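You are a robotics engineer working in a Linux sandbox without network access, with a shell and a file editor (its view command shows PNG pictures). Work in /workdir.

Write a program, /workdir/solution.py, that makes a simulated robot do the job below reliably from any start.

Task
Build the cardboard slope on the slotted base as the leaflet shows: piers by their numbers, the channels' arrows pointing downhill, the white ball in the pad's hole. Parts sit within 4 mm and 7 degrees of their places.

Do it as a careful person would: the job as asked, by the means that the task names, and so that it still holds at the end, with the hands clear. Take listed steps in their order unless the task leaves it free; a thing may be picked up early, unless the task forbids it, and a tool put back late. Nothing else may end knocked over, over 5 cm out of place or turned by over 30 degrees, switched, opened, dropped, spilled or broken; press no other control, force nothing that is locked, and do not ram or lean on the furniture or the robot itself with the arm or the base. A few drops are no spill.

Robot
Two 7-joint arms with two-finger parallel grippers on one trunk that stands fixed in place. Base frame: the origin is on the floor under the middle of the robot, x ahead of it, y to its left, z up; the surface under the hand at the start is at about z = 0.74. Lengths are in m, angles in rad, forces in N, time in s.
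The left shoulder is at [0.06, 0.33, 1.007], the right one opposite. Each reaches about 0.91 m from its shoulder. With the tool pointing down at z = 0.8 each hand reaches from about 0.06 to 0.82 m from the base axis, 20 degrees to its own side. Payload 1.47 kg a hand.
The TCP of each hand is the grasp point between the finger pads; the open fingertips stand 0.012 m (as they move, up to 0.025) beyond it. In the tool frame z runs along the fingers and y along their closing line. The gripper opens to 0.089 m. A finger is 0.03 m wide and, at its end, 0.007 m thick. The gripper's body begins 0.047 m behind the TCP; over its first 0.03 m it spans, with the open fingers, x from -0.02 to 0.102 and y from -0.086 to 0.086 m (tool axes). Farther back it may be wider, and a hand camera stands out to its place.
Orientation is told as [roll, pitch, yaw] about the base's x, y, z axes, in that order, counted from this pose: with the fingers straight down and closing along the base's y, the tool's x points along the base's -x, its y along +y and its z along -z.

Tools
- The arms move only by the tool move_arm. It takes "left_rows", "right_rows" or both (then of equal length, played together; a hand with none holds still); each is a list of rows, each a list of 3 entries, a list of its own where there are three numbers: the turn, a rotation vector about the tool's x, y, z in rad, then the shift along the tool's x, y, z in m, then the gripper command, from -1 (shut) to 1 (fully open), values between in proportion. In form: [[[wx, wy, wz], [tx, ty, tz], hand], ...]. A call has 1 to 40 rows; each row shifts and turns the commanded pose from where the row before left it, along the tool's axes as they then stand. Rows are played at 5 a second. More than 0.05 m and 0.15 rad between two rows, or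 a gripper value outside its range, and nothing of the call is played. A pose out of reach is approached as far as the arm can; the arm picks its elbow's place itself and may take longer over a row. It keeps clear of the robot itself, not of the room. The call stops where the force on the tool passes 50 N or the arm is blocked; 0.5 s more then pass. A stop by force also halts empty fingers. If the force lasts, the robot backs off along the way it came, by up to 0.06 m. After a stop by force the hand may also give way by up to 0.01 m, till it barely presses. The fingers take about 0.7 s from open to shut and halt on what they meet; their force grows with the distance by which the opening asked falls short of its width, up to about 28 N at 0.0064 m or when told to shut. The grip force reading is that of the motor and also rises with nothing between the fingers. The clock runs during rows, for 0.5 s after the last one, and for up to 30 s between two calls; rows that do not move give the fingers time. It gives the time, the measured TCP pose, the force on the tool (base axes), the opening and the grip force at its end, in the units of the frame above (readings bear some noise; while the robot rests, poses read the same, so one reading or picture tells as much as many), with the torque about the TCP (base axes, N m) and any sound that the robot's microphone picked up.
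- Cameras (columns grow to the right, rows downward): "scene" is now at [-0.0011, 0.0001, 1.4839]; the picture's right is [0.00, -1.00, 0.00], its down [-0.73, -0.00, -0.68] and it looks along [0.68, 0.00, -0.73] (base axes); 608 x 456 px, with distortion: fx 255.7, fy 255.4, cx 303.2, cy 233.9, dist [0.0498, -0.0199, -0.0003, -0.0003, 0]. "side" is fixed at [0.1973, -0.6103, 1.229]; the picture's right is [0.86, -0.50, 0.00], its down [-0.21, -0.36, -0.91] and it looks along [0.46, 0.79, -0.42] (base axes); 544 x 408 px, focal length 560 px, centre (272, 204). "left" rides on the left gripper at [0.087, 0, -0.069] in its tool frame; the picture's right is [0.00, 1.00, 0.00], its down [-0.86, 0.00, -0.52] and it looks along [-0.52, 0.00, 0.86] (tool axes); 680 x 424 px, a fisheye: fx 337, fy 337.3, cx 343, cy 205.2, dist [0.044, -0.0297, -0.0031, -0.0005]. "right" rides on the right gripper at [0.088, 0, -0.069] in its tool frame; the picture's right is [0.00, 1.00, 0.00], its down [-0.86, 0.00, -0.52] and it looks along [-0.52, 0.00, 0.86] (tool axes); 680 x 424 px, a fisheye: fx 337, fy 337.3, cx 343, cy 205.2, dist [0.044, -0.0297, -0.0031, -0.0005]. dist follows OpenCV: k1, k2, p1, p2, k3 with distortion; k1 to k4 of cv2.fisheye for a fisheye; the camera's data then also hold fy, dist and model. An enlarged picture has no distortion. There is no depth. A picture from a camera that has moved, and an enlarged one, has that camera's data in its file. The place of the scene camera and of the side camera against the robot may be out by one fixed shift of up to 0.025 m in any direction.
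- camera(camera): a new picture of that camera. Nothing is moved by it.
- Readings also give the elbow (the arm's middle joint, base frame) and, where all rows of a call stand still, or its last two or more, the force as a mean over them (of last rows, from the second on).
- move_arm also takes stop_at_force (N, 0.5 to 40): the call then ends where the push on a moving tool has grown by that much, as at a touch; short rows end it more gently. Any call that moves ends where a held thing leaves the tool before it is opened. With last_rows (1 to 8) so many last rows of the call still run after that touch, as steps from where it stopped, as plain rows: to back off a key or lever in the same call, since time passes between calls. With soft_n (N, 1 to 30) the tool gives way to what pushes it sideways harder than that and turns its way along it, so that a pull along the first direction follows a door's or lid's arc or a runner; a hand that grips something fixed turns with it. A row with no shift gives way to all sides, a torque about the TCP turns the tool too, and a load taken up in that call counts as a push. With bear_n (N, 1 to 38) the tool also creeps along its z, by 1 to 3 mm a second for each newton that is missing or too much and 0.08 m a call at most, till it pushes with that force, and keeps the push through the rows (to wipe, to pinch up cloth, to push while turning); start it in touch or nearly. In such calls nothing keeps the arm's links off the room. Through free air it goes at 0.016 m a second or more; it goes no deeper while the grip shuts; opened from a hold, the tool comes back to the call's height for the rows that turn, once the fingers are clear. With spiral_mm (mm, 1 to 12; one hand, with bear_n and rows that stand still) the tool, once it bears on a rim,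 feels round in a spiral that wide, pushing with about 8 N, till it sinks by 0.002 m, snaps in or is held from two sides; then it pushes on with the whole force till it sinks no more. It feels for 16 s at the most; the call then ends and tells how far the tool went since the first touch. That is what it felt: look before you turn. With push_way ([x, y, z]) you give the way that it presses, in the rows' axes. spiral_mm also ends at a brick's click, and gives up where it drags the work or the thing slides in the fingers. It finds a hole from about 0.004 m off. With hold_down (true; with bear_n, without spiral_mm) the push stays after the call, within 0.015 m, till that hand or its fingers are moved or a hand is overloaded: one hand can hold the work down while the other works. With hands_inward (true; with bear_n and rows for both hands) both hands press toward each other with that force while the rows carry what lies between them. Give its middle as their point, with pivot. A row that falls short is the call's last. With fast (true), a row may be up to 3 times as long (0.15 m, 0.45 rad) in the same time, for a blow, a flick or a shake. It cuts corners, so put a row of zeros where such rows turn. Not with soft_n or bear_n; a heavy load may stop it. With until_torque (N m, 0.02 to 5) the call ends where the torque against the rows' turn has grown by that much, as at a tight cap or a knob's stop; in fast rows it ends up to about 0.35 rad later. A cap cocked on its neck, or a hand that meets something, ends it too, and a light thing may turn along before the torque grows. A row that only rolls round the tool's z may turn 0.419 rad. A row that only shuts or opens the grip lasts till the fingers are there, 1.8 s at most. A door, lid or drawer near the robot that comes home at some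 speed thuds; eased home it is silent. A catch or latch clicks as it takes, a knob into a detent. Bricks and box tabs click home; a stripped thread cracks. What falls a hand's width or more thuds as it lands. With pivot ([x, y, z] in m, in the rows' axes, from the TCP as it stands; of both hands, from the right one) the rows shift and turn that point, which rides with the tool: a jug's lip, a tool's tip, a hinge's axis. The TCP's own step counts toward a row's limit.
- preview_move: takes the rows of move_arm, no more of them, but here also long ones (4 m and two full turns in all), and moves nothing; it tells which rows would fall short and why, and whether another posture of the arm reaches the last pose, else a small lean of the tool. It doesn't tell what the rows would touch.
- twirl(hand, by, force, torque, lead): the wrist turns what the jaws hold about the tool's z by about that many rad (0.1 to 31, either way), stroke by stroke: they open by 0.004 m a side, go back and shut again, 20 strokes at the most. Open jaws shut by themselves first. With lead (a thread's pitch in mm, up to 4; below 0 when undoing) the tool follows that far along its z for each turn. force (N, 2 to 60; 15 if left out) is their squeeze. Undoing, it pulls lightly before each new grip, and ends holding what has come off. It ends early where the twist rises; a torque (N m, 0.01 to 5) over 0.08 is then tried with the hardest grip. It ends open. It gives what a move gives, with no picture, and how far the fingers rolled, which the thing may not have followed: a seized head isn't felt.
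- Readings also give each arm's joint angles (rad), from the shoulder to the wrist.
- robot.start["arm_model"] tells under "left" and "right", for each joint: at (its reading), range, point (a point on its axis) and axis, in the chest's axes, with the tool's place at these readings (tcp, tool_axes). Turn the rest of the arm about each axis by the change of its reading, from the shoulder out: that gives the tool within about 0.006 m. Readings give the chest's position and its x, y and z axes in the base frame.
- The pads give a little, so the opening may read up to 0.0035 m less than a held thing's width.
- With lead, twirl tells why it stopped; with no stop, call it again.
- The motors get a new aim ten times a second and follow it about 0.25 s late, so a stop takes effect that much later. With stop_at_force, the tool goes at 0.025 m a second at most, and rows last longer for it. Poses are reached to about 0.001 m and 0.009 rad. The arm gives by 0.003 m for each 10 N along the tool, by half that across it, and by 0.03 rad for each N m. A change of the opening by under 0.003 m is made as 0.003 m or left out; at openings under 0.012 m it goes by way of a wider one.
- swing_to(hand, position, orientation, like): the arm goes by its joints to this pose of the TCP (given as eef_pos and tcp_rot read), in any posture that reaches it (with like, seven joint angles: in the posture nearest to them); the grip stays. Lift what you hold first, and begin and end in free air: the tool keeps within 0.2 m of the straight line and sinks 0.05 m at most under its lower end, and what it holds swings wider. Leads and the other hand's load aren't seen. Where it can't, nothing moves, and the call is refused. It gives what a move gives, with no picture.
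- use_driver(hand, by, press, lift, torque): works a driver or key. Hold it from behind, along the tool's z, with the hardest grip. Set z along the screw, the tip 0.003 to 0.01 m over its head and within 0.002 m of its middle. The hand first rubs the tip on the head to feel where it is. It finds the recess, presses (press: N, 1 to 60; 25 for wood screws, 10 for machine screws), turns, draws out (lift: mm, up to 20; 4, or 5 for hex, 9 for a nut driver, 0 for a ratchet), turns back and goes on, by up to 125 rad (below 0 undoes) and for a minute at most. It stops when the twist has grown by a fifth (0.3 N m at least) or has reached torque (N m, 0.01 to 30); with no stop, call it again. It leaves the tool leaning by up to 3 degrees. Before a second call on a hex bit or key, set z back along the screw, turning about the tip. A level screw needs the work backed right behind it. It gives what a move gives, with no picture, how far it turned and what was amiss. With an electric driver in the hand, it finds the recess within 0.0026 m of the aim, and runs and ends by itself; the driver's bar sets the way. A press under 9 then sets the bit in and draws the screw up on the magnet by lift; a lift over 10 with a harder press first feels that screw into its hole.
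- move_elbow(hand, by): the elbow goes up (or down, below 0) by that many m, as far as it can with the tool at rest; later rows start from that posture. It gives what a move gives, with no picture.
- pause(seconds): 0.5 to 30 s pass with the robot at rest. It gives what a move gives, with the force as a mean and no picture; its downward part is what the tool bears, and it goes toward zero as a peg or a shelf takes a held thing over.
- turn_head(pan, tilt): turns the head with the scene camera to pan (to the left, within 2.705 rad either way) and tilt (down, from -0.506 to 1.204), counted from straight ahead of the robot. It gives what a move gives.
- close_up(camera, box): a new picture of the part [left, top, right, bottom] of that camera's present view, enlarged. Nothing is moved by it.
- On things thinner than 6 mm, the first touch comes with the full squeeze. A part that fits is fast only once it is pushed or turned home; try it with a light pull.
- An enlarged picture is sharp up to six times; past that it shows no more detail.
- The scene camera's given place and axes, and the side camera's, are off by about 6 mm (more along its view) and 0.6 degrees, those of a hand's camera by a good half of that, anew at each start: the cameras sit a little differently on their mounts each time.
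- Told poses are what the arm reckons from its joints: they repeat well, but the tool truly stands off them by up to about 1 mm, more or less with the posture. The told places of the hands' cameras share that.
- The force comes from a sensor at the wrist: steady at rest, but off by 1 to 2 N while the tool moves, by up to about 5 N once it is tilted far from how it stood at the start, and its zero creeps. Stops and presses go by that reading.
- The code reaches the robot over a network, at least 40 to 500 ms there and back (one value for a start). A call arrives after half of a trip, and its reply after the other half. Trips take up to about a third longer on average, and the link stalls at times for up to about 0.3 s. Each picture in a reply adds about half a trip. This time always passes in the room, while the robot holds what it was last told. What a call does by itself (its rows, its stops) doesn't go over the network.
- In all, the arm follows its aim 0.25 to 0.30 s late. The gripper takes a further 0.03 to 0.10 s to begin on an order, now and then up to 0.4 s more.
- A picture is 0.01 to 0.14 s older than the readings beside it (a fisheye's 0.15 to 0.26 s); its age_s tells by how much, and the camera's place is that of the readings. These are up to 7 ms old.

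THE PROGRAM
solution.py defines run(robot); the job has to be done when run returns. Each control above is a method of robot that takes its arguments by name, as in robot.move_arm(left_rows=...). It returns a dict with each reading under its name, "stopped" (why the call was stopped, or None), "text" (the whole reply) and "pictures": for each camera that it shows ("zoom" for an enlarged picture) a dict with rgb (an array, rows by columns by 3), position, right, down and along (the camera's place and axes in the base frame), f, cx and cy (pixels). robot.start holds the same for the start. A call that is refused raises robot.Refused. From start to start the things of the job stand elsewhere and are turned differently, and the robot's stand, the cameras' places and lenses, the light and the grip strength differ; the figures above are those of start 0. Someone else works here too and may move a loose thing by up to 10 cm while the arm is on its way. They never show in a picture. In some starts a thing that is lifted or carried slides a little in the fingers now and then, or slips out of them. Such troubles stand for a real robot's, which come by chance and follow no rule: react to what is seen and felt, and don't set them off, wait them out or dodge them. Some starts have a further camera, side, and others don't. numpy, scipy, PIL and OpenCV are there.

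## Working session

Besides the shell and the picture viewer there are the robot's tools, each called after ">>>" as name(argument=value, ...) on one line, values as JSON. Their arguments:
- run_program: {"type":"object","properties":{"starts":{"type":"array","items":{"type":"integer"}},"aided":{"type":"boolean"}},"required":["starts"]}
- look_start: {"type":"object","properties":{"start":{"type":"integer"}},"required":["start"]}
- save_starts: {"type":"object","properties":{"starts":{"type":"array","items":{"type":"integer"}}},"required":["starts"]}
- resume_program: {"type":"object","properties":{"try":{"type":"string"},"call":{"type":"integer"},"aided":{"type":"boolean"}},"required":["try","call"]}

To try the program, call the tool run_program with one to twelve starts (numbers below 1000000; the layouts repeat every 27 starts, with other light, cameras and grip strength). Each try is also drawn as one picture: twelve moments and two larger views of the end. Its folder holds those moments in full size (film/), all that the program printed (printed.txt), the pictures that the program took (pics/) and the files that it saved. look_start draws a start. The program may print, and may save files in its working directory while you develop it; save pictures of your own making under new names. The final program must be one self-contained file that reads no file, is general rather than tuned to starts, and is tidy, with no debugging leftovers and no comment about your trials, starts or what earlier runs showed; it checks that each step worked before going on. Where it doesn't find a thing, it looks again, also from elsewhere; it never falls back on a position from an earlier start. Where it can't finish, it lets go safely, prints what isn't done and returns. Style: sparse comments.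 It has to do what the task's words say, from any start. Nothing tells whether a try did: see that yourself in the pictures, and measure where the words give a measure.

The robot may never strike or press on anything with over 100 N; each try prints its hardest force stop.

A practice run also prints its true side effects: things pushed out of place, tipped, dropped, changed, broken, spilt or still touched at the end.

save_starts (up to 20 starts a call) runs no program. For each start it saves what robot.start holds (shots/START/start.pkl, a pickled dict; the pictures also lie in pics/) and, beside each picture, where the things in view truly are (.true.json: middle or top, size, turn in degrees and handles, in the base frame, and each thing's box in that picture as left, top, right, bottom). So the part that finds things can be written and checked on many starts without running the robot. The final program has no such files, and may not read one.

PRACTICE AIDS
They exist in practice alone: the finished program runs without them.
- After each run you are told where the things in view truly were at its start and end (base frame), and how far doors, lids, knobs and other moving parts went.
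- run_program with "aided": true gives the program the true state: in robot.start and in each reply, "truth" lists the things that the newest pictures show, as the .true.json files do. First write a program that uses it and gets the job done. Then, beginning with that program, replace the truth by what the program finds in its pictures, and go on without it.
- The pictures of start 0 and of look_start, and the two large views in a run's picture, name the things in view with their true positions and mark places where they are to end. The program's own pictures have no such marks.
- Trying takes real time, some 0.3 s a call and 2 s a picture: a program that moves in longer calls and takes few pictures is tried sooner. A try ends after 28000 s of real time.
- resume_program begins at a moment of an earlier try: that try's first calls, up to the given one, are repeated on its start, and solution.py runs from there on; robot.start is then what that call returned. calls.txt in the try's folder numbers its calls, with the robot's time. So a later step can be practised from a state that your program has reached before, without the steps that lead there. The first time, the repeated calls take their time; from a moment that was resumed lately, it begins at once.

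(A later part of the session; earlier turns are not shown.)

```bash
cd /workdir; cat src/c_vision.py src/c_wfind.py
```

```text
ON_TABLE = play((10, 10, 0), (0, 0, 10))
MOUNT_PLAY = play((4, 4, 6), 0.5)
POSE_PLAY = play(0.6, 0.1)
FINE = (3, 2, 1.5, 1.0)
COARSE = (6, 4, 2.5, 1.5, 1.0)


class Lens:
    """What is learnt about one camera: how it truly sits on its mount, and its colour cast."""

    def __init__(self):
        self.frame = np.eye(4)
        self.gains = None


class View:
    """A picture with its camera, as maps of lightness, redness and yellowness."""

    def __init__(self, picture, lens, screens=()):
        self.lens, self.screens = lens, screens
        axes = np.array([picture[key] for key in ("right", "down", "along")], float).T
        self.told = pose(picture["position"], Rotation.from_matrix(axes).as_matrix())
        self.frame = np.eye(4)
        self.focal = np.array([picture["f"], picture.get("fy", picture["f"])])
        self.centre = np.array([picture["cx"], picture["cy"]]) - 0.5
        self.model, self.dist = picture.get("model"), picture.get("dist")
        rgb = cv2.GaussianBlur(np.asarray(picture["rgb"], np.float32), (0, 0), 0.7)
        self.size = np.array(rgb.shape[1::-1])
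        if lens.gains is None:
            lit = rgb[(rgb.min(2) > 30) & (rgb.max(2) < 240)]
            lens.gains = 1 / np.median(lit / lit.mean(1, keepdims=True), 0)
        r, g, b = cv2.split((rgb * lens.gains).astype(np.float32))
        floor = 0.12 * np.percentile(g, 70)
        light = np.log((r + g + b) / 3 + floor)
        self.tones = [light, (r - g) / (r + g + floor), (g - b) / (g + b + floor), light, light]
        self.rgb = picture["rgb"]  #DBG

    @property
    def camera(self):
        return self.told @ self.lens.frame @ self.frame

    @property
    def eye(self):
        return self.camera[:3, 3]

    def pixels(self, local):
        x, y, z = local[..., 0], local[..., 1], local[..., 2]
        if self.model == "fisheye":
            radius = np.hypot(x, y) + 1e-12
            angle = np.minimum(np.arctan2(radius, z), 1.4)
            scale = angle * np.polyval(np.r_[self.dist[::-1], 1], angle ** 2) / radius
        else:
            scale = 1 / np.maximum(z, 1e-3)
            if self.model:
                square = np.minimum((x * x + y * y) * scale ** 2, 3)
                scale = scale * (1 + square * (self.dist[0] + square * self.dist[1]))
        return np.stack([x * scale, y * scale], -1) * self.focal + self.centre

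    def project(self, points):
        return self.pixels(carry(inverse(self.camera), points))

    def holds(self, pixels, margin=2):
        inside = ((pixels > margin) & (pixels < self.size - 1 - margin)).all(-1)
        if self.model == "fisheye":
            inside &= np.linalg.norm((pixels - self.centre) / self.focal, axis=-1) < 1.0
        return inside

    def read(self, tone, pixels):
        where = pixels.reshape(len(pixels), -1, 2).astype(np.float32)
        values = cv2.remap(self.tones[tone], where, None, cv2.INTER_LINEAR, borderMode=cv2.BORDER_REPLICATE)
        return values.reshape(pixels.shape[:-1])

    def sample(self, image, points):
        """A map of the picture's size, read at a grid of points; 0 outside it."""
        return cv2.remap(image, self.project(points).astype(np.float32), None, cv2.INTER_LINEAR)

    def shows(self, points, things=()):
        """Which points lie in the picture, hidden neither by the grippers nor by the things."""
        shown = self.holds(self.project(points), 4)
        for frame, boxes in self.screens:
            shown &= first_hit(carry(inverse(frame), self.eye), carry(inverse(frame), points), boxes) > 1
        for thing in things:
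            shown &= thing.hits(self.eye, points) > 0.985
        return shown

    def mask(self, things):
        """The pixels that the things cover."""
        mask = np.zeros(self.size[::-1], np.uint8)
        for thing in things:
            for corners in thing.shape.corners:
                steps = [np.linspace(corners[k], corners[k + 4], 2 + int(np.ptp(corners[:, 0]) / 0.05)) for k in range(4)]
                pixels = np.clip(self.project(carry(thing.frame, np.stack(steps, 1))), -3000, 3000)
                for piece in np.concatenate([pixels[:-1], pixels[1:]], 1):
                    cv2.fillConvexPoly(mask, cv2.convexHull(np.round(piece * 4).astype(np.int32)), 1, shift=2)
        return mask


def visible_edges(view, thing, scene):
    """The thing's edge samples that should show in the view, in its own axes."""
    eye = carry(inverse(thing.frame), view.eye)
    rows = thing.shape.edges(eye)
    rows = rows[view.holds(view.project(carry(thing.frame, rows[:, :3])), 4)]
    outside, inside = (carry(thing.frame, rows[:, :3] + by * MM * across(rows, eye)) for by in (1.5, -1.5))
    others = [other for other in scene if other.name != thing.name]
    keep = view.shows(outside, others) & view.shows(inside, others)
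    for other in others:
        if other.shape.tone == RED:
            keep &= ~np.isin(rows[:, 9], (RED, YELLOW)) | np.isinf(other.hits(view.eye, outside))
    return rows[keep]


# By tone: the least step that makes an edge, and how unsure its place is, in pixels and in metres.
STEP_NEEDED = np.array([0.07, 0.035, 0.04, 0.07, 0.045])
EDGE_BLUR = np.array([0.45, 0.7, 0.7, 0.45, 0.45])
EDGE_DOUBT = np.array([0.2, 0.25, 0.3, 0.9, 0.2]) * MM


class Match:
    """Edge samples of one thing in one view, and where the picture shows them."""

    def __init__(self, view, thing, rows, span):
        self.view, self.thing, self.points = view, thing, rows[:, :3]
        world, turn = carry(thing.frame, self.points), thing.frame[:3, :3].T
        pixels = view.project(world)
        tangent = unit(view.project(world + 1e-4 * rows[:, 3:6] @ turn) - pixels)
        normal = tangent[:, ::-1] * (1, -1)
        falling = view.project(world + 1e-4 * rows[:, 6:9] @ turn) - pixels
        self.normal = normal * np.sign((normal * falling).sum(1))[:, None]
        scale = view.focal[0] / np.linalg.norm(world - view.eye, axis=1)
        tones = rows[:, 9].astype(int)
        self.noise = np.maximum(EDGE_BLUR[tones], EDGE_DOUBT[tones] * scale)
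        step = np.maximum(0.5, span * scale / 10)
        offsets, aside = np.arange(-13, 14), np.linspace(-1, 1, 5)
        reach = np.maximum(1.0, 0.9 * MM * scale)
        grid = (pixels[:, None, None] + (step[:, None] * self.normal)[:, None, None] * offsets[:, None, None]
                + (reach[:, None] * tangent)[:, None, None] * aside[:, None])
        profile = np.zeros(grid.shape[:2])
        for tone in set(tones):
            profile[tones == tone] = view.read(tone, grid[tones == tone]).mean(2)
        grey = np.isin(tones, (LIGHT, BEVEL))
        profile[grey] = np.exp(profile[grey] - profile[grey].mean(1, keepdims=True))
        drop = (profile[:, :-4] + profile[:, 1:-3] - profile[:, 3:-1] - profile[:, 4:]) / 2
        drop[tones == EITHER] = np.abs(drop[tones == EITHER])
        inner = drop[:, 1:-1]
        peaks = (inner >= drop[:, :-2]) & (inner >= drop[:, 2:]) & (inner > STEP_NEEDED[tones, None])
        spread = (offsets[3:-3] * (step / np.maximum(span * scale, 1.5))[:, None]) ** 2
        best = (np.where(peaks, np.sqrt(np.abs(inner)), 0) * np.exp(-spread)).argmax(1)
        index = np.arange(len(best))
        before, peak, after = (drop[index, best + k] for k in range(3))
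        fine = np.clip((before - after) / (2 * np.minimum(before - 2 * peak + after, -1e-6)), -0.5, 0.5)
        self.found = peaks[index, best]
        self.seen = pixels + ((best - 10 + fine) * step)[:, None] * self.normal
        self.slack = np.maximum(self.noise * 2, span * scale * 0.35)

    def errors(self):
        return ((self.view.project(carry(self.thing.frame, self.points)) - self.seen) * self.normal).sum(1)

    def agreeing(self):
        return self.found & (np.abs(self.errors()) < 3 * self.noise)

    def slopes(self, mover):
        """How the errors change with a step of the mover in its own axes; None if it has no part in them."""
        if mover is self.view or mover is self.view.lens:
            frame, sign = self.view.camera, -1
        elif mover is self.thing or mover is self.thing.carrier:
            frame, sign = mover.frame, 1
        else:
            return None
        world = carry(self.thing.frame, self.points)
        moved = self.view.project(world + 1e-5 * frame[:3, :3].T[:, None]) - self.view.project(world)
        pull = (moved * self.normal).sum(2).T / 1e-5
        return sign * np.c_[pull, np.cross(carry(inverse(frame), world), pull)]


def fit(views, things, free, others=(), spans=COARSE):
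    """Moves the free things, views and lenses, each within its play, till the things' edges lie on the pictures'.

    Each thing's fit becomes the share of its visible edges that the pictures confirm."""
    def place(mover):
        return getattr(mover, "own", mover.frame)

    origins = [place(mover).copy() for mover in free]
    scale = np.concatenate(list(free.values()))
    names = {thing.name for thing in things}
    scene = list(things) + [other for other in others if other.name not in names]
    matches = []
    for span in spans:
        pairs = [(view, thing, visible_edges(view, thing, scene)) for view in views for thing in things]
        matches = [Match(*pair, span * MM) for pair in pairs if len(pair[2]) > 3]
        slopes = [np.hstack([np.zeros((len(match.points), 6)) if part is None else part
                             for part in map(match.slopes, free)]) * scale for match in matches]
        for _ in range(3):
            moved = np.concatenate([difference(origin, place(mover)) for origin, mover in zip(origins, free)])
            normal, side = np.eye(len(scale)), -moved / np.where(scale > 0, scale, np.inf)
            for match, rows in zip(matches, slopes):
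                errors = match.errors()
                weights = 0.25 * match.found / (match.noise * (1 + (errors / match.slack) ** 2)) ** 2
                normal += rows.T @ (rows * weights[:, None])
                side -= rows.T @ (weights * errors)
            for mover, step in zip(free, (np.linalg.solve(normal, side) * scale).reshape(-1, 6)):
                mover.frame = nudged(mover.frame, step)
    for thing in things:
        verdicts = [verdict for match in matches if match.thing is thing for verdict in match.agreeing()]
        thing.fit = sum(verdicts) / max(len(verdicts), thing.shape.enough)
    return matches


CELL = 2 * MM
BENCH = np.array([(0.36, -0.60), (0.96, 0.50)])


def about(point, radius):
    return np.array([point[:2] - radius, point[:2] + radius])


def table_grid(area, z):
    x, y = np.meshgrid(*(np.arange(low, high, CELL) for low, high in area.T), indexing="ij")
    return np.stack([x, y, np.full_like(x, TABLE + z)], -1)


def falls(view, tone, area, z):
    """For eight directions, maps of the level at height z that tell where the tone falls that way."""
    pixels = view.project(table_grid(area, z))
    level = view.read(tone, pixels)
    slope = np.stack([cv2.Sobel(level, cv2.CV_32F, 0, 1), cv2.Sobel(level, cv2.CV_32F, 1, 0)], -1) / 4
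    size = np.linalg.norm(slope, axis=-1, keepdims=True)
    slope *= view.holds(pixels, 4)[..., None] * size / (size ** 2 + (1.5 * STEP_NEEDED[tone]) ** 2)
    ways = np.float32([(np.cos(angle), np.sin(angle)) for angle in np.arange(8) * 45 * DEG])
    return np.array([cv2.dilate(np.maximum(-slope @ way, 0) ** 2, np.ones((2, 2))) for way in ways])


def propose(view, shape, yaws, area, count):
    """The likeliest poses of the shape, upright on the table, with its origin in the area."""
    above = np.array([0.01, -0.02, 2.0])
    rows = shape.edges(above)
    rows = rows[::max(1, len(rows) // 90)]
    places, ways = rows[:, :3], across(rows, above)
    border = int(np.linalg.norm(places[:, :2], axis=1).max() / CELL) + 2
    wider = area + np.array([[-border], [border]]) * CELL
    maps, layers = {}, []
    for z, tone in zip(np.round(places[:, 2] / (3 * MM)) * 3 * MM, rows[:, 9].astype(int)):
        if (tone, z) not in maps:
            maps[tone, z] = falls(view, tone, wider, z)
            if tone in (RED, YELLOW):
                maps[tone, z] = np.maximum(maps[tone, z], falls(view, tone, wider, min(z, 3 * MM)))
        layers.append(maps[tone, z])
    grid = table_grid(area - CELL / 2, 0)
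    size = np.minimum(np.array(layers[0].shape[1:]) - 2 * border, grid.shape[:2])
    best, best_yaw = np.zeros(size, np.float32), np.zeros(size)
    for yaw in yaws:
        cells = np.round(places @ rot(UP * yaw).T / CELL).astype(int) + border
        sides = np.round((np.arctan2(ways[:, 1], ways[:, 0]) + yaw) / (45 * DEG)).astype(int) % 8
        score = np.zeros(size, np.float32)
        for layer, side, (i, j, _) in zip(layers, sides, cells):
            score += layer[side, i:i + size[0], j:j + size[1]]
        best_yaw[score > best] = yaw
        best = np.maximum(best, score)
    frames, grid = [], grid[:size[0], :size[1]]
    for _ in range(count):
        cell = np.unravel_index(best.argmax(), best.shape)
        frames.append(flat(*grid[cell][:2], best_yaw[cell]))
        local = carry(inverse(frames[-1]), grid[..., :2] @ np.eye(2, 3) + UP * carry(frames[-1], shape.middle)[2])
        best[box_distance(local, np.array([[shape.low, shape.high]])) < 8 * MM] = 0
    return frames


def table_play(frame):
    """The play of a thing that lies on the table with one of its axes upright."""
    upright = np.abs(frame[2, :3]) > 0.7
    return play(np.where(upright, 0.6, 10.0), np.where(upright, 10.0, 0.3))


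def search(view, thing, yaws, area, others):
    """Poses of a thing that stands upright on the table, the best confirmed first."""
    found = [thing.at(frame) for frame in propose(view, thing.shape, np.arange(*yaws) * DEG, area, 3)]
    for candidate in found:
        refit([view], candidate, table_play(candidate.frame), others)
    return sorted(found, key=lambda thing: -thing.fit)


def refit(views, thing, slack, others, spans=COARSE):
    """Fits one thing; a channel is turned to match its arrows."""
    fit(views, [thing], {thing: slack}, others, spans)
    if thing.shape is CHANNEL and sum(arrow_contrast(view, thing, others) for view in views) < -0.04:
        thing.frame = thing.frame @ pose(axes=rot(UP * np.pi))
        fit(views, [thing], {thing: slack}, others, FINE)


def arrow_contrast(view, channel, others=()):
    """Above zero if the arrows point along the channel's x, below if they point the other way."""
    tones = []
    for points in (BARBS * (-1, 1, 1), BARBS):
        points = carry(channel.frame, points)
        shown = view.shows(points, [channel] + [other for other in others if other.name != channel.name])
        if shown.sum() < 3:
            return 0.0
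        tones.append(view.read(LIGHT, view.project(points[shown])).mean())
    return tones[0] - tones[1]


def looks_white(view, ball, others):
    """Whether the ball's face is even, pale, and lighter than what lies round it."""
    angles = np.arange(24)[:, None] * 15 * DEG
    first = unit(np.cross(view.eye - ball.middle, (1, 0, 0)))
    rim = BALL.radius * (np.cos(angles) * first + np.sin(angles) * unit(np.cross(view.eye - ball.middle, first)))
    face, around = (ball.middle + np.concatenate([rim * part for part in parts]) for parts in ((0.1, 0.3, 0.5), (1.6, 2)))
    face = face[view.shows(face, [other for other in others if other.name != ball.name])]
    around = around[view.shows(around)]
    if len(face) < 20 or len(around) < 10:
        return False
    light, red, yellow = (view.read(tone, view.project(face)) for tone in (LIGHT, RED, YELLOW))
    beside = np.median(view.read(LIGHT, view.project(around)))
    return np.ptp(light) < 0.6 and np.percentile(light, 80) > beside and np.median(red) < 0.08 and np.median(yellow) < 0.11


def search_ball(view, others, count=6):
    """White balls on the table, the best confirmed first."""
    grid = table_grid(BENCH, 12 * MM)
    pixels = view.project(grid)
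    light, red, yellow = (view.read(tone, pixels) for tone in (LIGHT, RED, YELLOW))
    offsets = np.round([(8 * np.cos(angle), 8 * np.sin(angle)) for angle in np.arange(12) * 30 * DEG]).astype(int)
    around = np.sort([np.roll(cv2.blur(light, (2, 2)), offset, (0, 1)) for offset in offsets], 0)[-3]
    pale = cv2.blur(np.maximum(red, yellow * 0.7), (3, 3)) < 0.08
    inner = cv2.erode(cv2.blur(light, (3, 3)), np.ones((2, 2)))
    score = np.where(pale & view.holds(pixels, 8), inner - around, -1)
    found, solid = [], [other for other in others if other.shape is not BALL]
    while len(found) < count and score.max() > -0.05:
        spot = grid[np.unravel_index(score.argmax(), score.shape)]
        score[np.linalg.norm(grid - spot, axis=-1) < 14 * MM] = -1
        if view.shows(spot[None], solid)[0] and all(other.distance(spot) > 8 * MM for other in solid):
            found.append(Thing("ball", BALL, flat(*spot[:2], 0, TABLE + BALL_RADIUS * MM)))
            refit([view], found[-1], play((5, 5, 0), 0), others, (4, 2.5, 1.5))
    return sorted((ball for ball in found if looks_white(view, ball, others)), key=lambda ball: -ball.fit)


def clutter_map(views, things):
    """Points of the table where every view that shows them has colour or edges that the things don't explain."""
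    grid = table_grid(BENCH, 8 * MM)
    votes, looks = np.zeros((2, *grid.shape[:2]))
    for view in views:
        pixels = view.project(grid)
        light, red, yellow = (view.read(tone, pixels) for tone in (LIGHT, RED, YELLOW))
        known = cv2.remap(view.mask(things), pixels.astype(np.float32), None, cv2.INTER_NEAREST)
        open_table = view.shows(grid.reshape(-1, 3)).reshape(known.shape) & (cv2.dilate(known, np.ones((9, 9))) == 0)
        odd = (cv2.morphologyEx(light, cv2.MORPH_GRADIENT, np.ones((3, 3))) > 0.2) | (np.hypot(red, yellow) > 0.12)
        votes += open_table & (cv2.dilate(np.uint8(odd & open_table), np.ones((3, 3))) > 0)
        looks += open_table
    taken = cv2.morphologyEx(np.uint8((votes == looks) & (looks > 0)), cv2.MORPH_OPEN, np.ones((3, 3)))
    return grid[::2, ::2][taken[::2, ::2] > 0]


def sort_cards(views, holder):
    """The slots of the cards in the holder, in the order whose outlines best cover the pictures' cardboard."""
    choices = [[Thing(name, CARDS[name], slot, holder) for name in CARDS] for slot in HOLDER_SLOTS]
    orders = list(itertools.permutations(range(len(CARDS))))
    scores = np.zeros(len(orders))
    for view in views:
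        masks = np.array([[view.mask([card]) for card in row] for row in choices], bool)
        doubtful = masks.any((0, 1)) & ~masks.all(1).any(0)
        if doubtful.sum() < 100:
            continue
        card_tone = np.percentile(view.tones[RED][masks.all(1).any(0)], 70)
        limit = card_tone * np.where(view.mask([holder])[doubtful], 0.62, 0.4)
        evidence = np.clip((view.tones[RED][doubtful] - limit) / (0.15 * card_tone), -1, 1)
        masks = masks[:, :, doubtful]
        scores += [evidence[masks[range(len(order)), order].any(0)].sum() for order in orders]
    log("order", np.sort(scores)[::-1][:4].round())  #DBG
    return [row[k] for row, k in zip(choices, orders[scores.argmax()])]


def stray_cardboard(view, others):
    """By pixel: 1 for cardboard that is none of the known things, -1 for anything else, 0 on known cardboard."""
    def near(tone):
        return cv2.dilate(view.mask([other for other in others if other.shape.tone == tone]), np.ones((9, 9))) > 0

    evidence = np.clip((view.tones[RED] - np.where(near(YELLOW), 0.115, 0.075)) / 0.025, -1, 1)
    return np.float32(np.where(near(RED), np.minimum(evidence, 0), evidence))


def stray_spots(view, others, last):
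    """Where on the table such cardboard shows, the nearest to the last place first."""
    grid = table_grid(BENCH, 10 * MM)
    level = cv2.blur(view.sample(stray_cardboard(view, others), grid), (7, 7))
    count, labels = cv2.connectedComponents(np.uint8(level > 0.5))
    return sorted((grid[labels == k].mean(0) for k in range(1, count)), key=lambda spot: np.linalg.norm(spot - last))


def outline_scores(views, maps, halves, places, turns):
    """How much stray cardboard a box covers in the pictures at each of its poses, less what lies just round it."""
    scores = np.zeros(len(places))
    for size, weight in ((halves, 2), (halves + 4 * MM, -1)):
        counts = np.maximum(np.round(size / (6 * MM)).astype(int), 1)
        for axis in range(3):
            ticks = [(-1, 1) if k == axis else (np.arange(n) * 2 + 1) / n - 1 for k, n in enumerate(counts)]
            points = places[:, None] + (np.array(list(itertools.product(*ticks))) * size) @ turns.transpose(0, 2, 1)
            for view, evidence in zip(views, maps):
                facing = np.abs((turns[:, :, axis] * unit(places - view.eye)).sum(1))
                scores += weight * view.sample(evidence, points).mean(1) * facing * size.prod() / size[axis]
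    sunk = np.maximum(TABLE - places[:, 2] + np.abs(turns[:, 2]) @ halves, 0)
    return scores / (halves.prod() / halves.min()) - sunk / 0.01


def rough_poses(views, maps, shape, point):
    """Poses of the shape's box near the point whose outlines match the stray cardboard, by a random search."""
    random, halves = np.random.default_rng(0), shape.high - shape.middle
    places = random.uniform((-0.16, -0.16, 0), (0.16, 0.16, 0.12), (300, 300, 3)) + (*point[:2], TABLE)
    votes = sum(view.sample(evidence, places) for view, evidence in zip(views, maps))
    places = places[votes > len(views) / 2]
    if not len(places):
        return []
    places = places[random.integers(len(places), size=1500)]
    turns = Rotation.from_quat(random.normal(size=(len(places), 4))).as_matrix()
    scores = outline_scores(views, maps, halves, places, turns)
    for scale, count in zip(np.geomspace(1, 0.08, 60), np.geomspace(500, 60, 60).astype(int)):
        best = np.argsort(-scores)[:count]
        places, turns, scores = places[best], turns[best], scores[best]
        steps = random.normal(size=(count, 6)) * play(10, 20) * scale * (random.random((count, 6)) < 0.5)
        trial = places + np.einsum("nij,nj->ni", turns, steps[:, :3]), turns @ rot(steps[:, 3:])
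        trial_scores = outline_scores(views, maps, halves, *trial)
        better = trial_scores > scores
        places[better], turns[better], scores[better] = trial[0][better], trial[1][better], trial_scores[better]
    chosen = []
    for k in np.argsort(-scores):
        if all(np.linalg.norm(places[k] - places[j]) > 0.012 or np.abs(np.diag(turns[k].T @ turns[j])).min() < 0.96
               for j in chosen):
            chosen.append(k)
    return [pose(places[k], turns[k]) @ pose(-shape.middle) for k in chosen[:3]]


def search_fallen(views, part, others, point, guesses):
    """Poses of a cardboard part that may lie anyhow near the point, the best confirmed first."""
    shape, maps = part.shape, [stray_cardboard(view, others) for view in views]
    frames = rough_poses(views, [cv2.GaussianBlur(evidence, (0, 0), 2) for evidence in maps], shape, point)
    step = 90 if abs(np.diff(shape.high - shape.low)[1]) < 12 * MM else 180
    flips = [pose(shape.middle, rot((angle * DEG, 0, 0))) @ pose(-shape.middle) for angle in range(0, 360, step)]
    found = [part.at(frame) for frame in guesses + [frame @ flip for frame in frames for flip in flips]]
    for thing in found:
        refit(views, thing, play(6, 8), others)
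        masks = [view.mask([thing]) > 0 for view in views]
        cover = sum(evidence[mask].sum() for evidence, mask in zip(maps, masks)) / max(np.sum(masks), 1)
        thing.fit *= np.clip(cover + 0.5, 0, 1)
    return sorted(found, key=lambda thing: -thing.fit)
```

```bash
cd /workdir; cat src/d_dbg.py src/e_arm.py
```

```text
import pickle, time
np.set_printoptions(precision=2, suppress=True, linewidth=220)
_LOG = []
_COUNT = [0, 0]
_TRUTH = [None]


def log(*a):
    if not _LOG:
        _LOG.append(open("log.txt", "w"))
    print(*a, file=_LOG[0], flush=True)


def fmt(frame):
    return "%s %s" % (np.round(frame[:3, 3] * 1000, 1), np.round(Rotation.from_matrix(frame[:3, :3]).as_euler("xyz") / DEG, 1))


def fmd(d):
    return "%s %s" % (np.round(d[:3] * 1000, 1), np.round(d[3:] / DEG, 1))


def keep_view(hand, picture, view, reply):
    _COUNT[0] += 1
    _COUNT[1] += 1
    view.number = _COUNT[0]
    _TRUTH[0] = reply.get("truth")
    ok, png = cv2.imencode(".png", np.ascontiguousarray(picture["rgb"]))
    pickle.dump((hand, {**picture, "rgb": png}, view.lens.frame, view.lens.gains, view.screens), open("v%03d.pkl" % view.number, "wb"))
    log("    #%d view" % _COUNT[1], view.number, hand)


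def keep_state(tag, views, things, part=None, point=None):
    things = list(things) + [part] * (part is not None and part not in things)
    pickle.dump((tag, [v.number for v in views], [(t.name, t.frame, getattr(t.carrier, "name", getattr(t.carrier, "hand", None))) for t in things]), open("s%03d.pkl" % views[0].number, "wb"))
    if tag in ("fallen", "outlook"):
        pickle.dump((part.name, point, _TRUTH[0], [v.frame for v in views]), open("%s%03d.pkl" % (tag[0], views[0].number), "wb"))


def versus(thing, full=False):
    word = {"pi": "pier", "ba": "backstop", "lo": "channel", "up": "channel", "pa": "pad", "ho": "holder"}[thing.name[:2]] if thing.name not in ("ball", "base") else {"ball": "white ball", "base": "base"}[thing.name]
    rows = [t for t in _TRUTH[0] or [] if word in t["name"] and "centre" in t and ("holder" in t["name"]) == (word == "holder")]
    if thing.name in CARDS:
        rows = [t for t in rows if abs(max(t["size"]) * 1000 - max(HEIGHTS[thing.name], 52)) < 0.5]
    if not rows:
        return ""
    t = min(rows, key=lambda t: np.linalg.norm(thing.middle - t["centre"]))
    return "vs truth %s" % np.round((thing.middle - t["centre"]) * 1000, 1) + (" %s" % {k: v for k, v in t.items() if k in ("centre", "yaw", "tilt", "foot_top_z")} if full else "")


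DROPS = {}


def maybe_drop(builder, arm, part):
    if part.name in DROPS:
        seed = int(abs(builder.rig.robot.start["left_eef_pos"][1]) * 1e5) + len(DROPS)
        r = np.random.default_rng(seed)
        low, high = DROPS.pop(part.name)
        h = r.uniform(low, high)
        arm.go(within_reach(arm.hand, shifted(arm.aim, UP * h)))
        if h > 0.06:
            arm.step(np.r_[-r.uniform(0, 0.1), r.uniform(-0.05, 0.05), 0])
        log("NOTE test drop", part.name, round(h, 3))
        arm.grip(arm.width + 4 * MM)


def log_call(rig, control, arguments):
    r = rig.readings
    _COUNT[1] += 1
    for arm in rig.arms:
        if arguments.get("hand") == arm.hand or arm.hand + "_rows" in arguments:
            y, l = yaw_and_lean(arm.frame[:3, :3])
            opts = {k: v for k, v in arguments.items() if "rows" not in k and k not in ("hand", "position", "orientation", "like")}
            log("    #%d %.0fs %s %s y%.1f l%s w%.1f/%.0f F%s e%.2f J%s %s %s" % (_COUNT[1], r["time"], arm.hand[0], np.round(arm.frame[:3, 3] * 1000, 1), y / DEG, np.round(l / DEG, 1),
                arm.width * 1000, arm.reading("grasp_force"), np.round(arm.reading("ft_force"), 1), arm.reading("elbow")[1], np.round(arm.reading("joint angles"), 1), opts or "", (r["stopped"] or "")[:60]))
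            for line in r["text"].splitlines():
                if any(w in line.lower() for w in ("sound", "thud", "short", "click", "since the first", "left the")):
                    log("      TEXT", line[:250])
class Setback(Exception):
    """A step didn't work out, so the part is tried again."""


class Lost(Setback):
    """The part has slipped from the fingers or isn't where it was."""


class Stuck(Exception):
    """The job can't be finished."""


def attitude(yaw, lean=(0, 0)):
    """Tool axes: fingers down, turned by yaw, then leant by a level rotation vector."""
    return rot((*lean, 0)) @ rot(UP * yaw) @ POINTING_DOWN


def yaw_and_lean(axes):
    lean = unit(np.cross(-UP, axes[:, 2])) * np.arccos(np.clip(-axes[2, 2], -1, 1))
    return yaw_of(rot(-lean) @ axes @ POINTING_DOWN), lean[:2]


SHOULDERS = {"left": np.array([0.06, 0.33, 1.007]), "right": np.array([0.06, -0.33, 1.007])}
WIDEST = 0.089
LONGEST_STRETCH = 0.628


def azimuth(hand, point):
    return np.arctan2(point[1] - SHOULDERS[hand][1], point[0] - SHOULDERS[hand][0])


def arm_line(hand, frames):
    """The way from the shoulder to the tool's axis at the wrist, along the tool's x, y and z."""
    x, y, z = np.einsum("...ji,...j->i...", frames[..., :3, :3], frames[..., :3, 3] - SHOULDERS[hand])
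    return x, y, z - 0.247


def stretch(hand, frames):
    """How far the wrist joint is from the shoulder."""
    x, y, z = arm_line(hand, frames)
    return np.hypot(np.hypot(x, y) - 0.076, z)


def wrist_turn(hand, frames):
    """How far the wrist is turned from the middle of its range, with the elbow up; it rises with the tool's yaw."""
    x, y, _ = arm_line(hand, frames)
    return np.arctan2(y, x)


def path(hand, start, goal, shift, turn):
    """Poses from start to goal, in steps of at most shift and turn, the way round that the wrist can go."""
    (yaw, lean), (goal_yaw, goal_lean) = yaw_and_lean(start[:3, :3]), yaw_and_lean(goal[:3, :3])
    swing = (goal_yaw - yaw + np.pi) % (2 * np.pi) - np.pi
    side = 1 if hand == "left" else -1
    turns = [(side * wrist_turn(hand, frame) + np.pi + 0.3) % (2 * np.pi) for frame in (start, goal)]
    swing += 2 * np.pi * np.round((side * (turns[1] - turns[0]) - swing) / (2 * np.pi))
    way = goal[:3, 3] - start[:3, 3]
    count = int(np.ceil(max(np.linalg.norm(way) / shift, (abs(swing) + np.linalg.norm(goal_lean - lean)) / turn, 1)))
    return [pose(start[:3, 3] + t * way, attitude(yaw + t * swing, lean + t * (goal_lean - lean)))
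            for t in np.arange(1, count + 1) / count]


def within_reach(hand, frame):
    """The pose, drawn toward the shoulder if the arm would be at full stretch."""
    excess = max(stretch(hand, frame) - LONGEST_STRETCH - 0.006, 0)
    return shifted(frame, 1.05 * excess * unit((SHOULDERS[hand] + 0.247 * frame[:3, 2] - frame[:3, 3]) * (1, 1, 0)))


def nearest_on(frames, point):
    """The pose along a line of poses that is nearest to the point, and the row that it lies in."""
    poses = [nudged(a, t * difference(a, b)) for a, b in zip(frames, frames[1:]) for t in np.linspace(0, 1, 11)]
    index = np.argmin([np.linalg.norm(frame[:3, 3] - point) for frame in poses])
    return poses[index], index // 11


class Arm:
    """One arm with its gripper and camera. The frame is where its tool is, the aim where it was told to be."""

    def __init__(self, rig, hand):
        self.rig, self.hand = rig, hand
        self.side = 1 if hand == "left" else -1
        self.aim, self.opening, self.part = self.frame, WIDEST, None
        self.lens = Lens()
        self.sight = View(rig.readings["pictures"][hand], self.lens)
        self.mount = inverse(self.frame) @ self.sight.told

    def reading(self, name):
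        return np.array(self.rig.readings[f"{self.hand}_{name}"])

    @property
    def frame(self):
        axes = Rotation.from_euler("xyz", self.reading("tcp_rot")).as_matrix() @ POINTING_DOWN
        return pose(self.reading("eef_pos"), axes)

    @property
    def width(self):
        return float(self.reading("grip_width"))

    @property
    def grips_something(self):
        return self.width > self.opening + 1.2 * MM and self.reading("grasp_force") > 3

    def load(self):
        """The gripper and what it holds, each as a pose in the tool's axes with its boxes."""
        held = [(self.part.own, self.part.shape.boxes)] if self.part else []
        return [(np.eye(4), gripper_boxes(max(self.width, self.opening)))] + held

    def rows(self, frames):
        grip = float(np.clip(2 * self.opening / WIDEST - 1, -1, 1))
        steps = [difference(a, b) for a, b in zip(frames, frames[1:])]
        return [[step[3:].tolist(), step[:3].tolist(), grip] for step in steps]

    def move(self, *goals, shift=0.03, turn=0.13, **options):
        """Goes through the goals; returns why it was stopped on the way, or None."""
        route = [self.aim]
        for goal in goals:
            route += path(self.hand, route[-1], goal, shift, turn)
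        for first in range(0, len(route) - 1, 40):
            frames = [self.aim] + route[first + 1:first + 41]
            stopped = self.rig.call("move_arm", **{self.hand + "_rows": self.rows(frames)}, **options)["stopped"]
            reached, row = nearest_on(frames, self.frame[:3, 3])
            self.aim = reached if stopped else frames[-1]
            astray = np.any(np.abs(difference(self.aim, self.frame)) > play(8, 3))
            if astray or "bear_n" in options or "measured one" in (stopped or ""):
                self.aim = self.frame
            if self.part and not self.grips_something:
                part, self.part = self.part, None
                part.put(part.at(frames[max(row - 4, 0)] @ part.own), known=False)
                raise Lost(f"the {part.name} slipped from the fingers")
            if stopped:
                return stopped
            if astray and "bear_n" not in options:
                raise Setback(f"the {self.hand} arm fell short")
        return None

    def go(self, *goals, **options):
        stopped = self.move(*goals, **options)
        if stopped:
            raise Setback(f"the {self.hand} arm was stopped: {stopped}")

    def step(self, by, **options):
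        return self.move(shifted(self.aim, by), **options)

    def settle(self, goal, point):
        """Corrects the aim, in free air, till that point of the tool is where the goal has it."""
        if np.abs(difference(self.frame, goal)[3:]).max() > 0.6 * DEG:
            self.move(goal @ inverse(self.frame) @ self.aim, shift=0.01)
        for _ in range(3):
            miss = (carry(goal, point) - carry(self.frame, point)) / MM
            if np.all(np.abs(miss) < (0.65, 0.65, 1.5)):
                break
            self.step(np.round(miss - 0.1 * np.sign(miss)) * MM, shift=0.01)

    def grip(self, opening):
        self.opening = max(opening, 0)
        self.move(self.aim)

    def release(self, spot, known=True):
        self.part.put(spot, known)
        self.part = None
        self.grip(self.width + 6 * MM)

    def swing(self, frame, last_joint):
        """Goes by its joints to the pose, with the elbow up; if that is refused, it goes there in a line."""
        like = [float(angle) for angle in (-self.side * azimuth(self.hand, frame[:3, 3]), 0.2, 0, 1.7, 0, 1.3, last_joint)]
        angles = Rotation.from_matrix(frame[:3, :3] @ POINTING_DOWN).as_euler("xyz")
        try:
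            self.rig.call("swing_to", hand=self.hand, position=frame[:3, 3].tolist(), orientation=angles.tolist(), like=like)
            self.aim = self.frame
        except self.rig.robot.Refused:
            log("NOTE swing refused")  #DBG
            self.go(frame)

    def look(self, point=None, radius=None):
        """The camera's whole picture, or an enlarged one of so much about a point."""
        if radius is None:
            reply = self.rig.robot.camera(camera=self.hand)
        else:
            self.sight.told = self.frame @ self.mount
            half = np.clip(self.sight.focal[0] * np.arctan2(radius, np.linalg.norm(point - self.sight.eye)), 55, 200)
            middle = np.clip(self.sight.project(point), half, self.sight.size - half)
            frame = [int(edge) for edge in np.r_[middle - half, middle + half]]
            reply = self.rig.robot.close_up(camera=self.hand, box=frame)
        picture = reply["pictures"][self.hand if radius is None else "zoom"]
        view = View(picture, self.lens, [(arm.frame, gripper_boxes(arm.width)) for arm in self.rig.arms])
        keep_view(self.hand, picture, view, reply)  #DBG
        return view


class Rig:
    def __init__(self, robot):
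        self.robot, self.readings = robot, robot.start
        self.arms = [Arm(self, hand) for hand in HANDS]

    def call(self, control, **arguments):
        self.readings = getattr(self.robot, control)(**arguments)
        log_call(self, control, arguments)  #DBG
        return self.readings
```

```bash
cd /workdir; cat src/f_plan.py src/g_scene.py
```

```text
# A grip's tool is its pose in the part's axes; held is the same once the fingers have squared the part.
Grip = collections.namedtuple("Grip", "cost tool held width opening")
Plan = collections.namedtuple("Plan", "cost hand grip goal")


def leaning(yaw, pitch, roll=0):
    """Tool axes that lean by pitch about the closing line, and by roll across it (degrees)."""
    return attitude(yaw * DEG) @ rot((0, pitch * DEG, 0)) @ rot((roll * DEG, 0, 0))


def pinch(cost, point, angles, beyond, width, margin):
    """The grip whose fingertips end so far beyond the point; lengths in mm."""
    tool, held = (pose(np.array(point) * MM, axes) @ pose(UP * (beyond * MM - fingertip(width * MM)))
                  for axes in (leaning(*angles), leaning(*angles[:2])))
    return Grip(cost, tool, held, width * MM, (width + 2 * margin) * MM)


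def dip(pitch, roll=0, width=0):
    """How far the lowest corner of the leaning fingertips lies under their middle, in mm."""
    return 13.5 * np.sin(abs(pitch) * DEG) + (width / 2 + 9) * np.sin(abs(roll) * DEG)


def card_grips(card):
    """By the faces over the top or a side; and, for a card that has fallen over, by the sides."""
    top = card.boxes[0, 1, 2] / MM
    for yaw, pitch, depth in itertools.product((90, -90), signed(0, 10, 20, 28, 35, 45), (30, 24, 18, 13)):
        yield pinch(abs(pitch) / 8 + (30 - depth) / 6, (0, 0, top - depth / 2), (yaw, pitch), depth / 2, 6, 7)
    for yaw, pitch, z in itertools.product((90, -90), signed(35, 45, 55, 70, 90, 110, 130), (top - 10, top / 2)):
        yield pinch(9 + abs(pitch) / 20, (0, -15 * np.sign(leaning(yaw, pitch)[1, 2]), z), (yaw, pitch), 8, 6, 6)
    for yaw, pitch, z in itertools.product((0, 180), range(-170, 190, 10), (top - 10, top / 2, 12)):
        yield pinch(16, (0, 0, z), (yaw, pitch), 8, 52, 5)
        if 35 < abs(pitch) < 145:
            over = -np.sign(leaning(yaw, pitch)[0, 2]) * (dip(abs(pitch) - 90) - 2)
            for extra, margin in ((0, 5), (2, 2.5)):
                yield pinch(18 + extra, (over, 0, z), (yaw, pitch), 0, 52, margin)


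def channel_grips(channel):
    """Across both walls, also with the hand rolled away from what stands beside it; or by one wall."""
    for yaw, pitch, along in itertools.product((0, 180), signed(0, 8, 16, 24), signed(0, 15, 30, 50)):
        cost = abs(pitch) / 5 + (along / 22) ** 2
        for extra, low, margin in ((0, 5, 6), (1, 5, 3), (2, 9.5, 3), (4, 9.5, 1.5)):
            yield pinch(cost + extra, (along, 0, max(low, 3 + dip(pitch))), (yaw, pitch), 0, 30, margin)
        for roll in signed(10, 18, 25):
            yield pinch(cost + 20 + abs(roll) / 4, (along, 0, 2 + dip(pitch, roll, 33)), (yaw, pitch, roll), 0, 30, 5)
        for side in (-1, 1):
            yield pinch(cost + 30, (along, 13.5 * side, 11 + dip(pitch)), (yaw, pitch), 0, 3, 4)


def pad_grips(pad):
    for yaw, pitch, (extra, margin) in itertools.product(range(0, 360, 90), signed(0, 10, 20), ((0, 6), (1, 3))):
        yield pinch(abs(pitch) / 3 + extra, (0, 0, 7 + dip(pitch)), (yaw, pitch), 0, 50, margin)
        yield pinch(abs(pitch) / 3 + extra + 20, (0, 0, 3 + dip(pitch * 1.5)), (yaw, pitch * 1.5), 0, 50, margin)


def ball_grips(ball):
    for yaw, pitch, aside in itertools.product(range(0, 360, 15), signed(0, 12, 22, 32, 42, 52), signed(0, 5, 8)):
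        if dip(pitch) - aside * np.sin(pitch * DEG) + 5 * np.cos(pitch * DEG) < BALL_RADIUS - 1:
            for extra, margin in ((0, 7), (1.5, 3)):
                point = leaning(yaw, pitch)[:, 0] * aside
                yield pinch(abs(pitch) / 8 + abs(aside) / 5 + extra, point, (yaw, pitch), 5, 2 * BALL_RADIUS, margin)


@functools.lru_cache(maxsize=None)
def grips(shape):
    """The grips on a shape that leave it clear of the knuckles."""
    maker = {CHANNEL: channel_grips, PAD: pad_grips, BALL: ball_grips}.get(shape, card_grips)
    return [grip for grip in maker(shape) if shape is BALL
            or box_distance(carry(inverse(grip.held), shape.points[::3]), gripper_boxes(grip.width + 2 * MM)).min() > -MM]


def seat(name):
    """Where a part belongs, in the base's axes."""
    if name in SLOTS:
        return pose((SLOTS[name] * MM, 0, SLOT_FLOOR * MM))
    if name == "pad":
        return pose((PAD_AT * MM, 0, DECK * MM))
    if name == "ball":
        return pose((PAD_AT * MM, 0, (DECK + 16 + 6.9) * MM))
    high, low = (np.array([SLOTS[pier] + 3, 0, SLOT_FLOOR + HEIGHTS[pier] - NOTCH]) * MM for pier in PIERS_UNDER[name])
    slope = rot((0, np.arctan2(high[2] - low[2], low[0] - high[0]), 0))
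    return pose((high + low) / 2, slope) @ pose((-2.5 * MM, 0, -6 * MM))


def like_turns(shape, holds):
    """For each hold, the turns that the part may have at its goal; a ball's leave the tool nearly upright."""
    if shape is not BALL:
        return np.repeat(shape.turns[:, None], len(holds), 1)
    backs = np.array([pose(axes=hold[:3, :3].T) for hold in holds])
    return np.array([pose(axes=leaning(yaw, pitch)) @ backs for pitch in signed(0, 10) for yaw in (0, 180)])


def posture_cost(hand, frames):
    """Grows as the arm nears the end of its reach or of its wrist's turn, and as the tool leans."""
    length, spare, upright = stretch(hand, frames), np.pi - np.abs(wrist_turn(hand, frames)), -frames[..., 2, 2]
    wrist = frames[..., :3, 3] - 0.247 * frames[..., :3, 2]
    barred = (length > LONGEST_STRETCH) | (length < 0.27) | (spare < 0.32) | (upright < 0.49) | (wrist[..., 1] > 0.45)
    cost = (np.maximum(length - 0.595, 0) / 0.012) ** 2 + 3 * np.maximum(0.7 - spare, 0) + 4 * (1 - upright)
    return np.where(barred, np.inf, cost)


class Obstacles:
    """Things and clutter as clouds of points, to tell how near a gripper or a part comes to them."""

    def __init__(self, things, clutter):
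        clouds = [carry(thing.frame, thing.shape.points) for thing in things]
        clouds.append(np.concatenate([clutter * (1, 1, 0) + UP * (TABLE + z * MM) for z in (4, 12, 20)]))
        self.owners = np.repeat(np.arange(len(clouds)), [len(cloud) for cloud in clouds])
        self.points = np.concatenate(clouds).astype(np.float32)
        self.count, self.known = len(clouds), {}

    def gaps(self, frame, boxes, far=0.03):
        """The distances, up to far, from the boxes at this frame to each obstacle, and last to the table."""
        local = carry(inverse(frame).astype(np.float32), self.points)
        near = ((local > boxes[:, 0].min(0) - far) & (local < boxes[:, 1].max(0) + far)).all(1)
        gaps = np.full(self.count, far)
        np.minimum.at(gaps, self.owners[near], box_distance(local[near], boxes.astype(np.float32)))
        return np.r_[gaps, lowest(frame, boxes) - TABLE]

    def crowding(self, frame, opening):
        key = (*np.round(frame, 4).flat, opening)
            gaps = self.gaps(frame, gripper_boxes(opening), 0.008) / MM
            self.known[key] = np.inf if gaps.min() < 0.6 else (np.maximum(6 - gaps[:-1], 0) ** 2).sum() / 8


def best_plan(part, goals, obstacles, failed=(), limit=np.inf):
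    """The cheapest hand and grip that take the part to one of the goals, which come with costs of their own."""
    choice, spots = grips(part.shape), list(goals)
    starts = part.frame @ np.array([grip.tool for grip in choice])
    holds = np.array([grip.held for grip in choice])
    turns = like_turns(part.shape, holds)
    ends = np.array([spot.frame @ turns @ holds for spot in spots]).reshape(-1, *turns.shape)
    costs = np.array([posture_cost(hand, starts) + posture_cost(hand, ends)
                      + 0.2 * np.abs(wrist_turn(hand, ends) - wrist_turn(hand, starts)) for hand in HANDS])
    costs += np.array([grip.cost for grip in choice]) + np.array(list(goals.values()))[:, None, None]
    for hand, tool in failed:
        costs[HANDS.index(hand)] += 25 * (np.abs(starts - tool).max((1, 2)) < 0.12)
    best, at_start = Plan(limit, None, None, None), {}
    for h, s, t, g in zip(*np.unravel_index(costs.argsort(None), costs.shape)):
        cost, grip = costs[h, s, t, g], choice[g]
        if cost >= best.cost:
            break
        if g not in at_start:
            at_start[g] = obstacles.crowding(starts[g], grip.opening)
        if cost + at_start[g] < best.cost:
            cost += at_start[g] + obstacles.crowding(ends[s, t, g], grip.width + 6 * MM)
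            if cost < best.cost:
                best = Plan(cost, HANDS[h], grip, spots[s].at(spots[s].own @ turns[t, g], spots[s].carrier))
    return best if best.hand else None


ORDER = ("pier 1", "pier 2", "pier 3", "pier 4", "pad", "backstop", "lower channel", "upper channel", "ball")
SHAPES = {"base": BASE, "holder": HOLDER, "leaflet 1": LEAFLET, "leaflet 2": LEAFLET, "pad": PAD,
          "lower channel": CHANNEL, "upper channel": CHANNEL, "ball": BALL, **CARDS}
# By shape: the yaws and the area to search, and the fit that a wide picture has to give.
SEARCHES = {BASE: ((-130, -49, 1.5), np.array([(0.42, -0.25), (0.78, 0.3)]), 0.6),
            LEAFLET: ((-110, -69, 1.5), np.array([(0.65, -0.8), (1.0, 0.3)]), 0.55),
            HOLDER: ((-180, 0, 3), BENCH, 0.45), PAD: ((0, 90, 6), BENCH, 0.33), CHANNEL: ((0, 180, 3), BENCH, 0.3)}


class Scene:
    """What is known of the table: the things by name, and the clutter that is none of them."""

    def __init__(self):
        self.things = {name: Thing(name, shape, flat(*BENCH.mean(0))) for name, shape in SHAPES.items()}
        self.clutter = np.zeros((0, 3))

    def __getitem__(self, name):
        return self.things[name]

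    def others(self, *things):
        return [thing for thing in self.things.values()
                if thing not in things and thing.known and getattr(thing.carrier, "known", True)]

    def riders(self, carrier):
        return [thing for thing in self.things.values() if thing.known and thing.carrier is carrier]

    def obstacles(self, *things):
        return Obstacles(self.others(*things), self.clutter)

    def seat(self, part):
        return part.at(seat(part.name), self["base"])

    def slots(self, part):
        return [part.at(slot, self["holder"]) for slot in HOLDER_SLOTS if part.name in CARDS and self["holder"].known]

    def in_place(self, part):
        return part.known and part.carrier is self["base"]

    def seek(self, thing, view):
        """Poses for the thing, upright on the table, but for those where its twin is known to be."""
        others = self.others(thing)
        if thing.shape is BALL:
            return [ball for ball in search_ball(view, others) if ball.fit > 0.43]
        if thing.shape not in SEARCHES:
            return []
        yaws, area, needed = SEARCHES[thing.shape]
        twins = [other for other in others if other.shape is thing.shape]
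        return [found for found in search(view, thing, yaws, area, others) if found.fit > needed
                and all(twin.distance(found.middle) > 0.005 for twin in twins)
                and all(np.linalg.norm(twin.middle - found.middle) > 0.3 for twin in twins if twin.shape is LEAFLET)]

    def rest(self, part):
        """Takes a part that was found nearly in a slot, in its seat or flat on the table to be just there."""
        for spot in [self.seat(part)] + self.slots(part):
            if part.is_at(spot):
                part.put(spot)
                return
        axes, middle = part.frame[:3, :3], part.middle
        upright = np.abs(axes[2]).argmax()
        tilt = np.cross(axes[:, upright] * np.sign(axes[2, upright]), UP)
        height = TABLE + (part.shape.high - part.shape.middle)[upright]
        if np.linalg.norm(tilt) < 4 * DEG and middle[2] < height + 3 * MM:
            part.frame = pose((*middle[:2], height), rot(tilt) @ axes) @ pose(-part.shape.middle)

    def clearings(self, part, obstacles):
        """Poses for the part on the table beside the base, those with the most room first."""
        lying = pose(axes=rot((0, 90 * DEG * (part.name in CARDS), 0))) @ pose(-part.shape.middle)
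        lying = shifted(lying, -UP * lowest(lying, part.shape.boxes))
        places = carry(self["base"].frame, list(itertools.product((-0.2, -0.1, 0, 0.1, 0.2), (-0.11, 0.11), (0,))))
        frames = [flat(x, y, yaw * DEG) @ lying for x, y, _ in places for yaw in range(0, 360, 45)]
        rooms = [obstacles.gaps(frame, part.shape.boxes, 0.05)[:-1].min() - 0.02 * abs(frame[1, 3]) for frame in frames]
        return [part.at(frames[k]) for k in np.argsort(rooms)[::-1][:32] if rooms[k] > 0.008]

    def plan(self, part, failed):
        """The next transfer of a part: to its seat, or to a spot from which it is easier to take there."""
        obstacles, seated = self.obstacles(part), {self.seat(part): 0}
        direct = best_plan(part, seated, obstacles, failed)
        if direct and direct.cost < 36:
            return direct
        free = [slot for slot in self.slots(part) if obstacles.gaps(shifted(slot.frame, UP * 0.02), part.shape.boxes).min() > 0.004]
        onward = {spot: best_plan(spot, seated, obstacles, limit=36) for spot in free + self.clearings(part, obstacles)}
        stages = {spot: 15 + plan.cost for spot, plan in onward.items() if plan}
        staged = stages and best_plan(part, stages, obstacles, failed, direct.cost if direct else np.inf)
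        return staged or direct

    def name_channels(self):
        """Swaps the two loose channels if each is then handier for its place."""
        pair = self["lower channel"], self["upper channel"]

        def cost(channel, part):
            plan = best_plan(channel, {self.seat(part): 0}, self.obstacles(channel, *pair[:part is pair[1]], part))
            return plan.cost if plan else 100

        if sum(map(cost, pair[::-1], pair)) < sum(map(cost, pair, pair)):
            pair[0].own, pair[1].own = pair[1].own, pair[0].own
```

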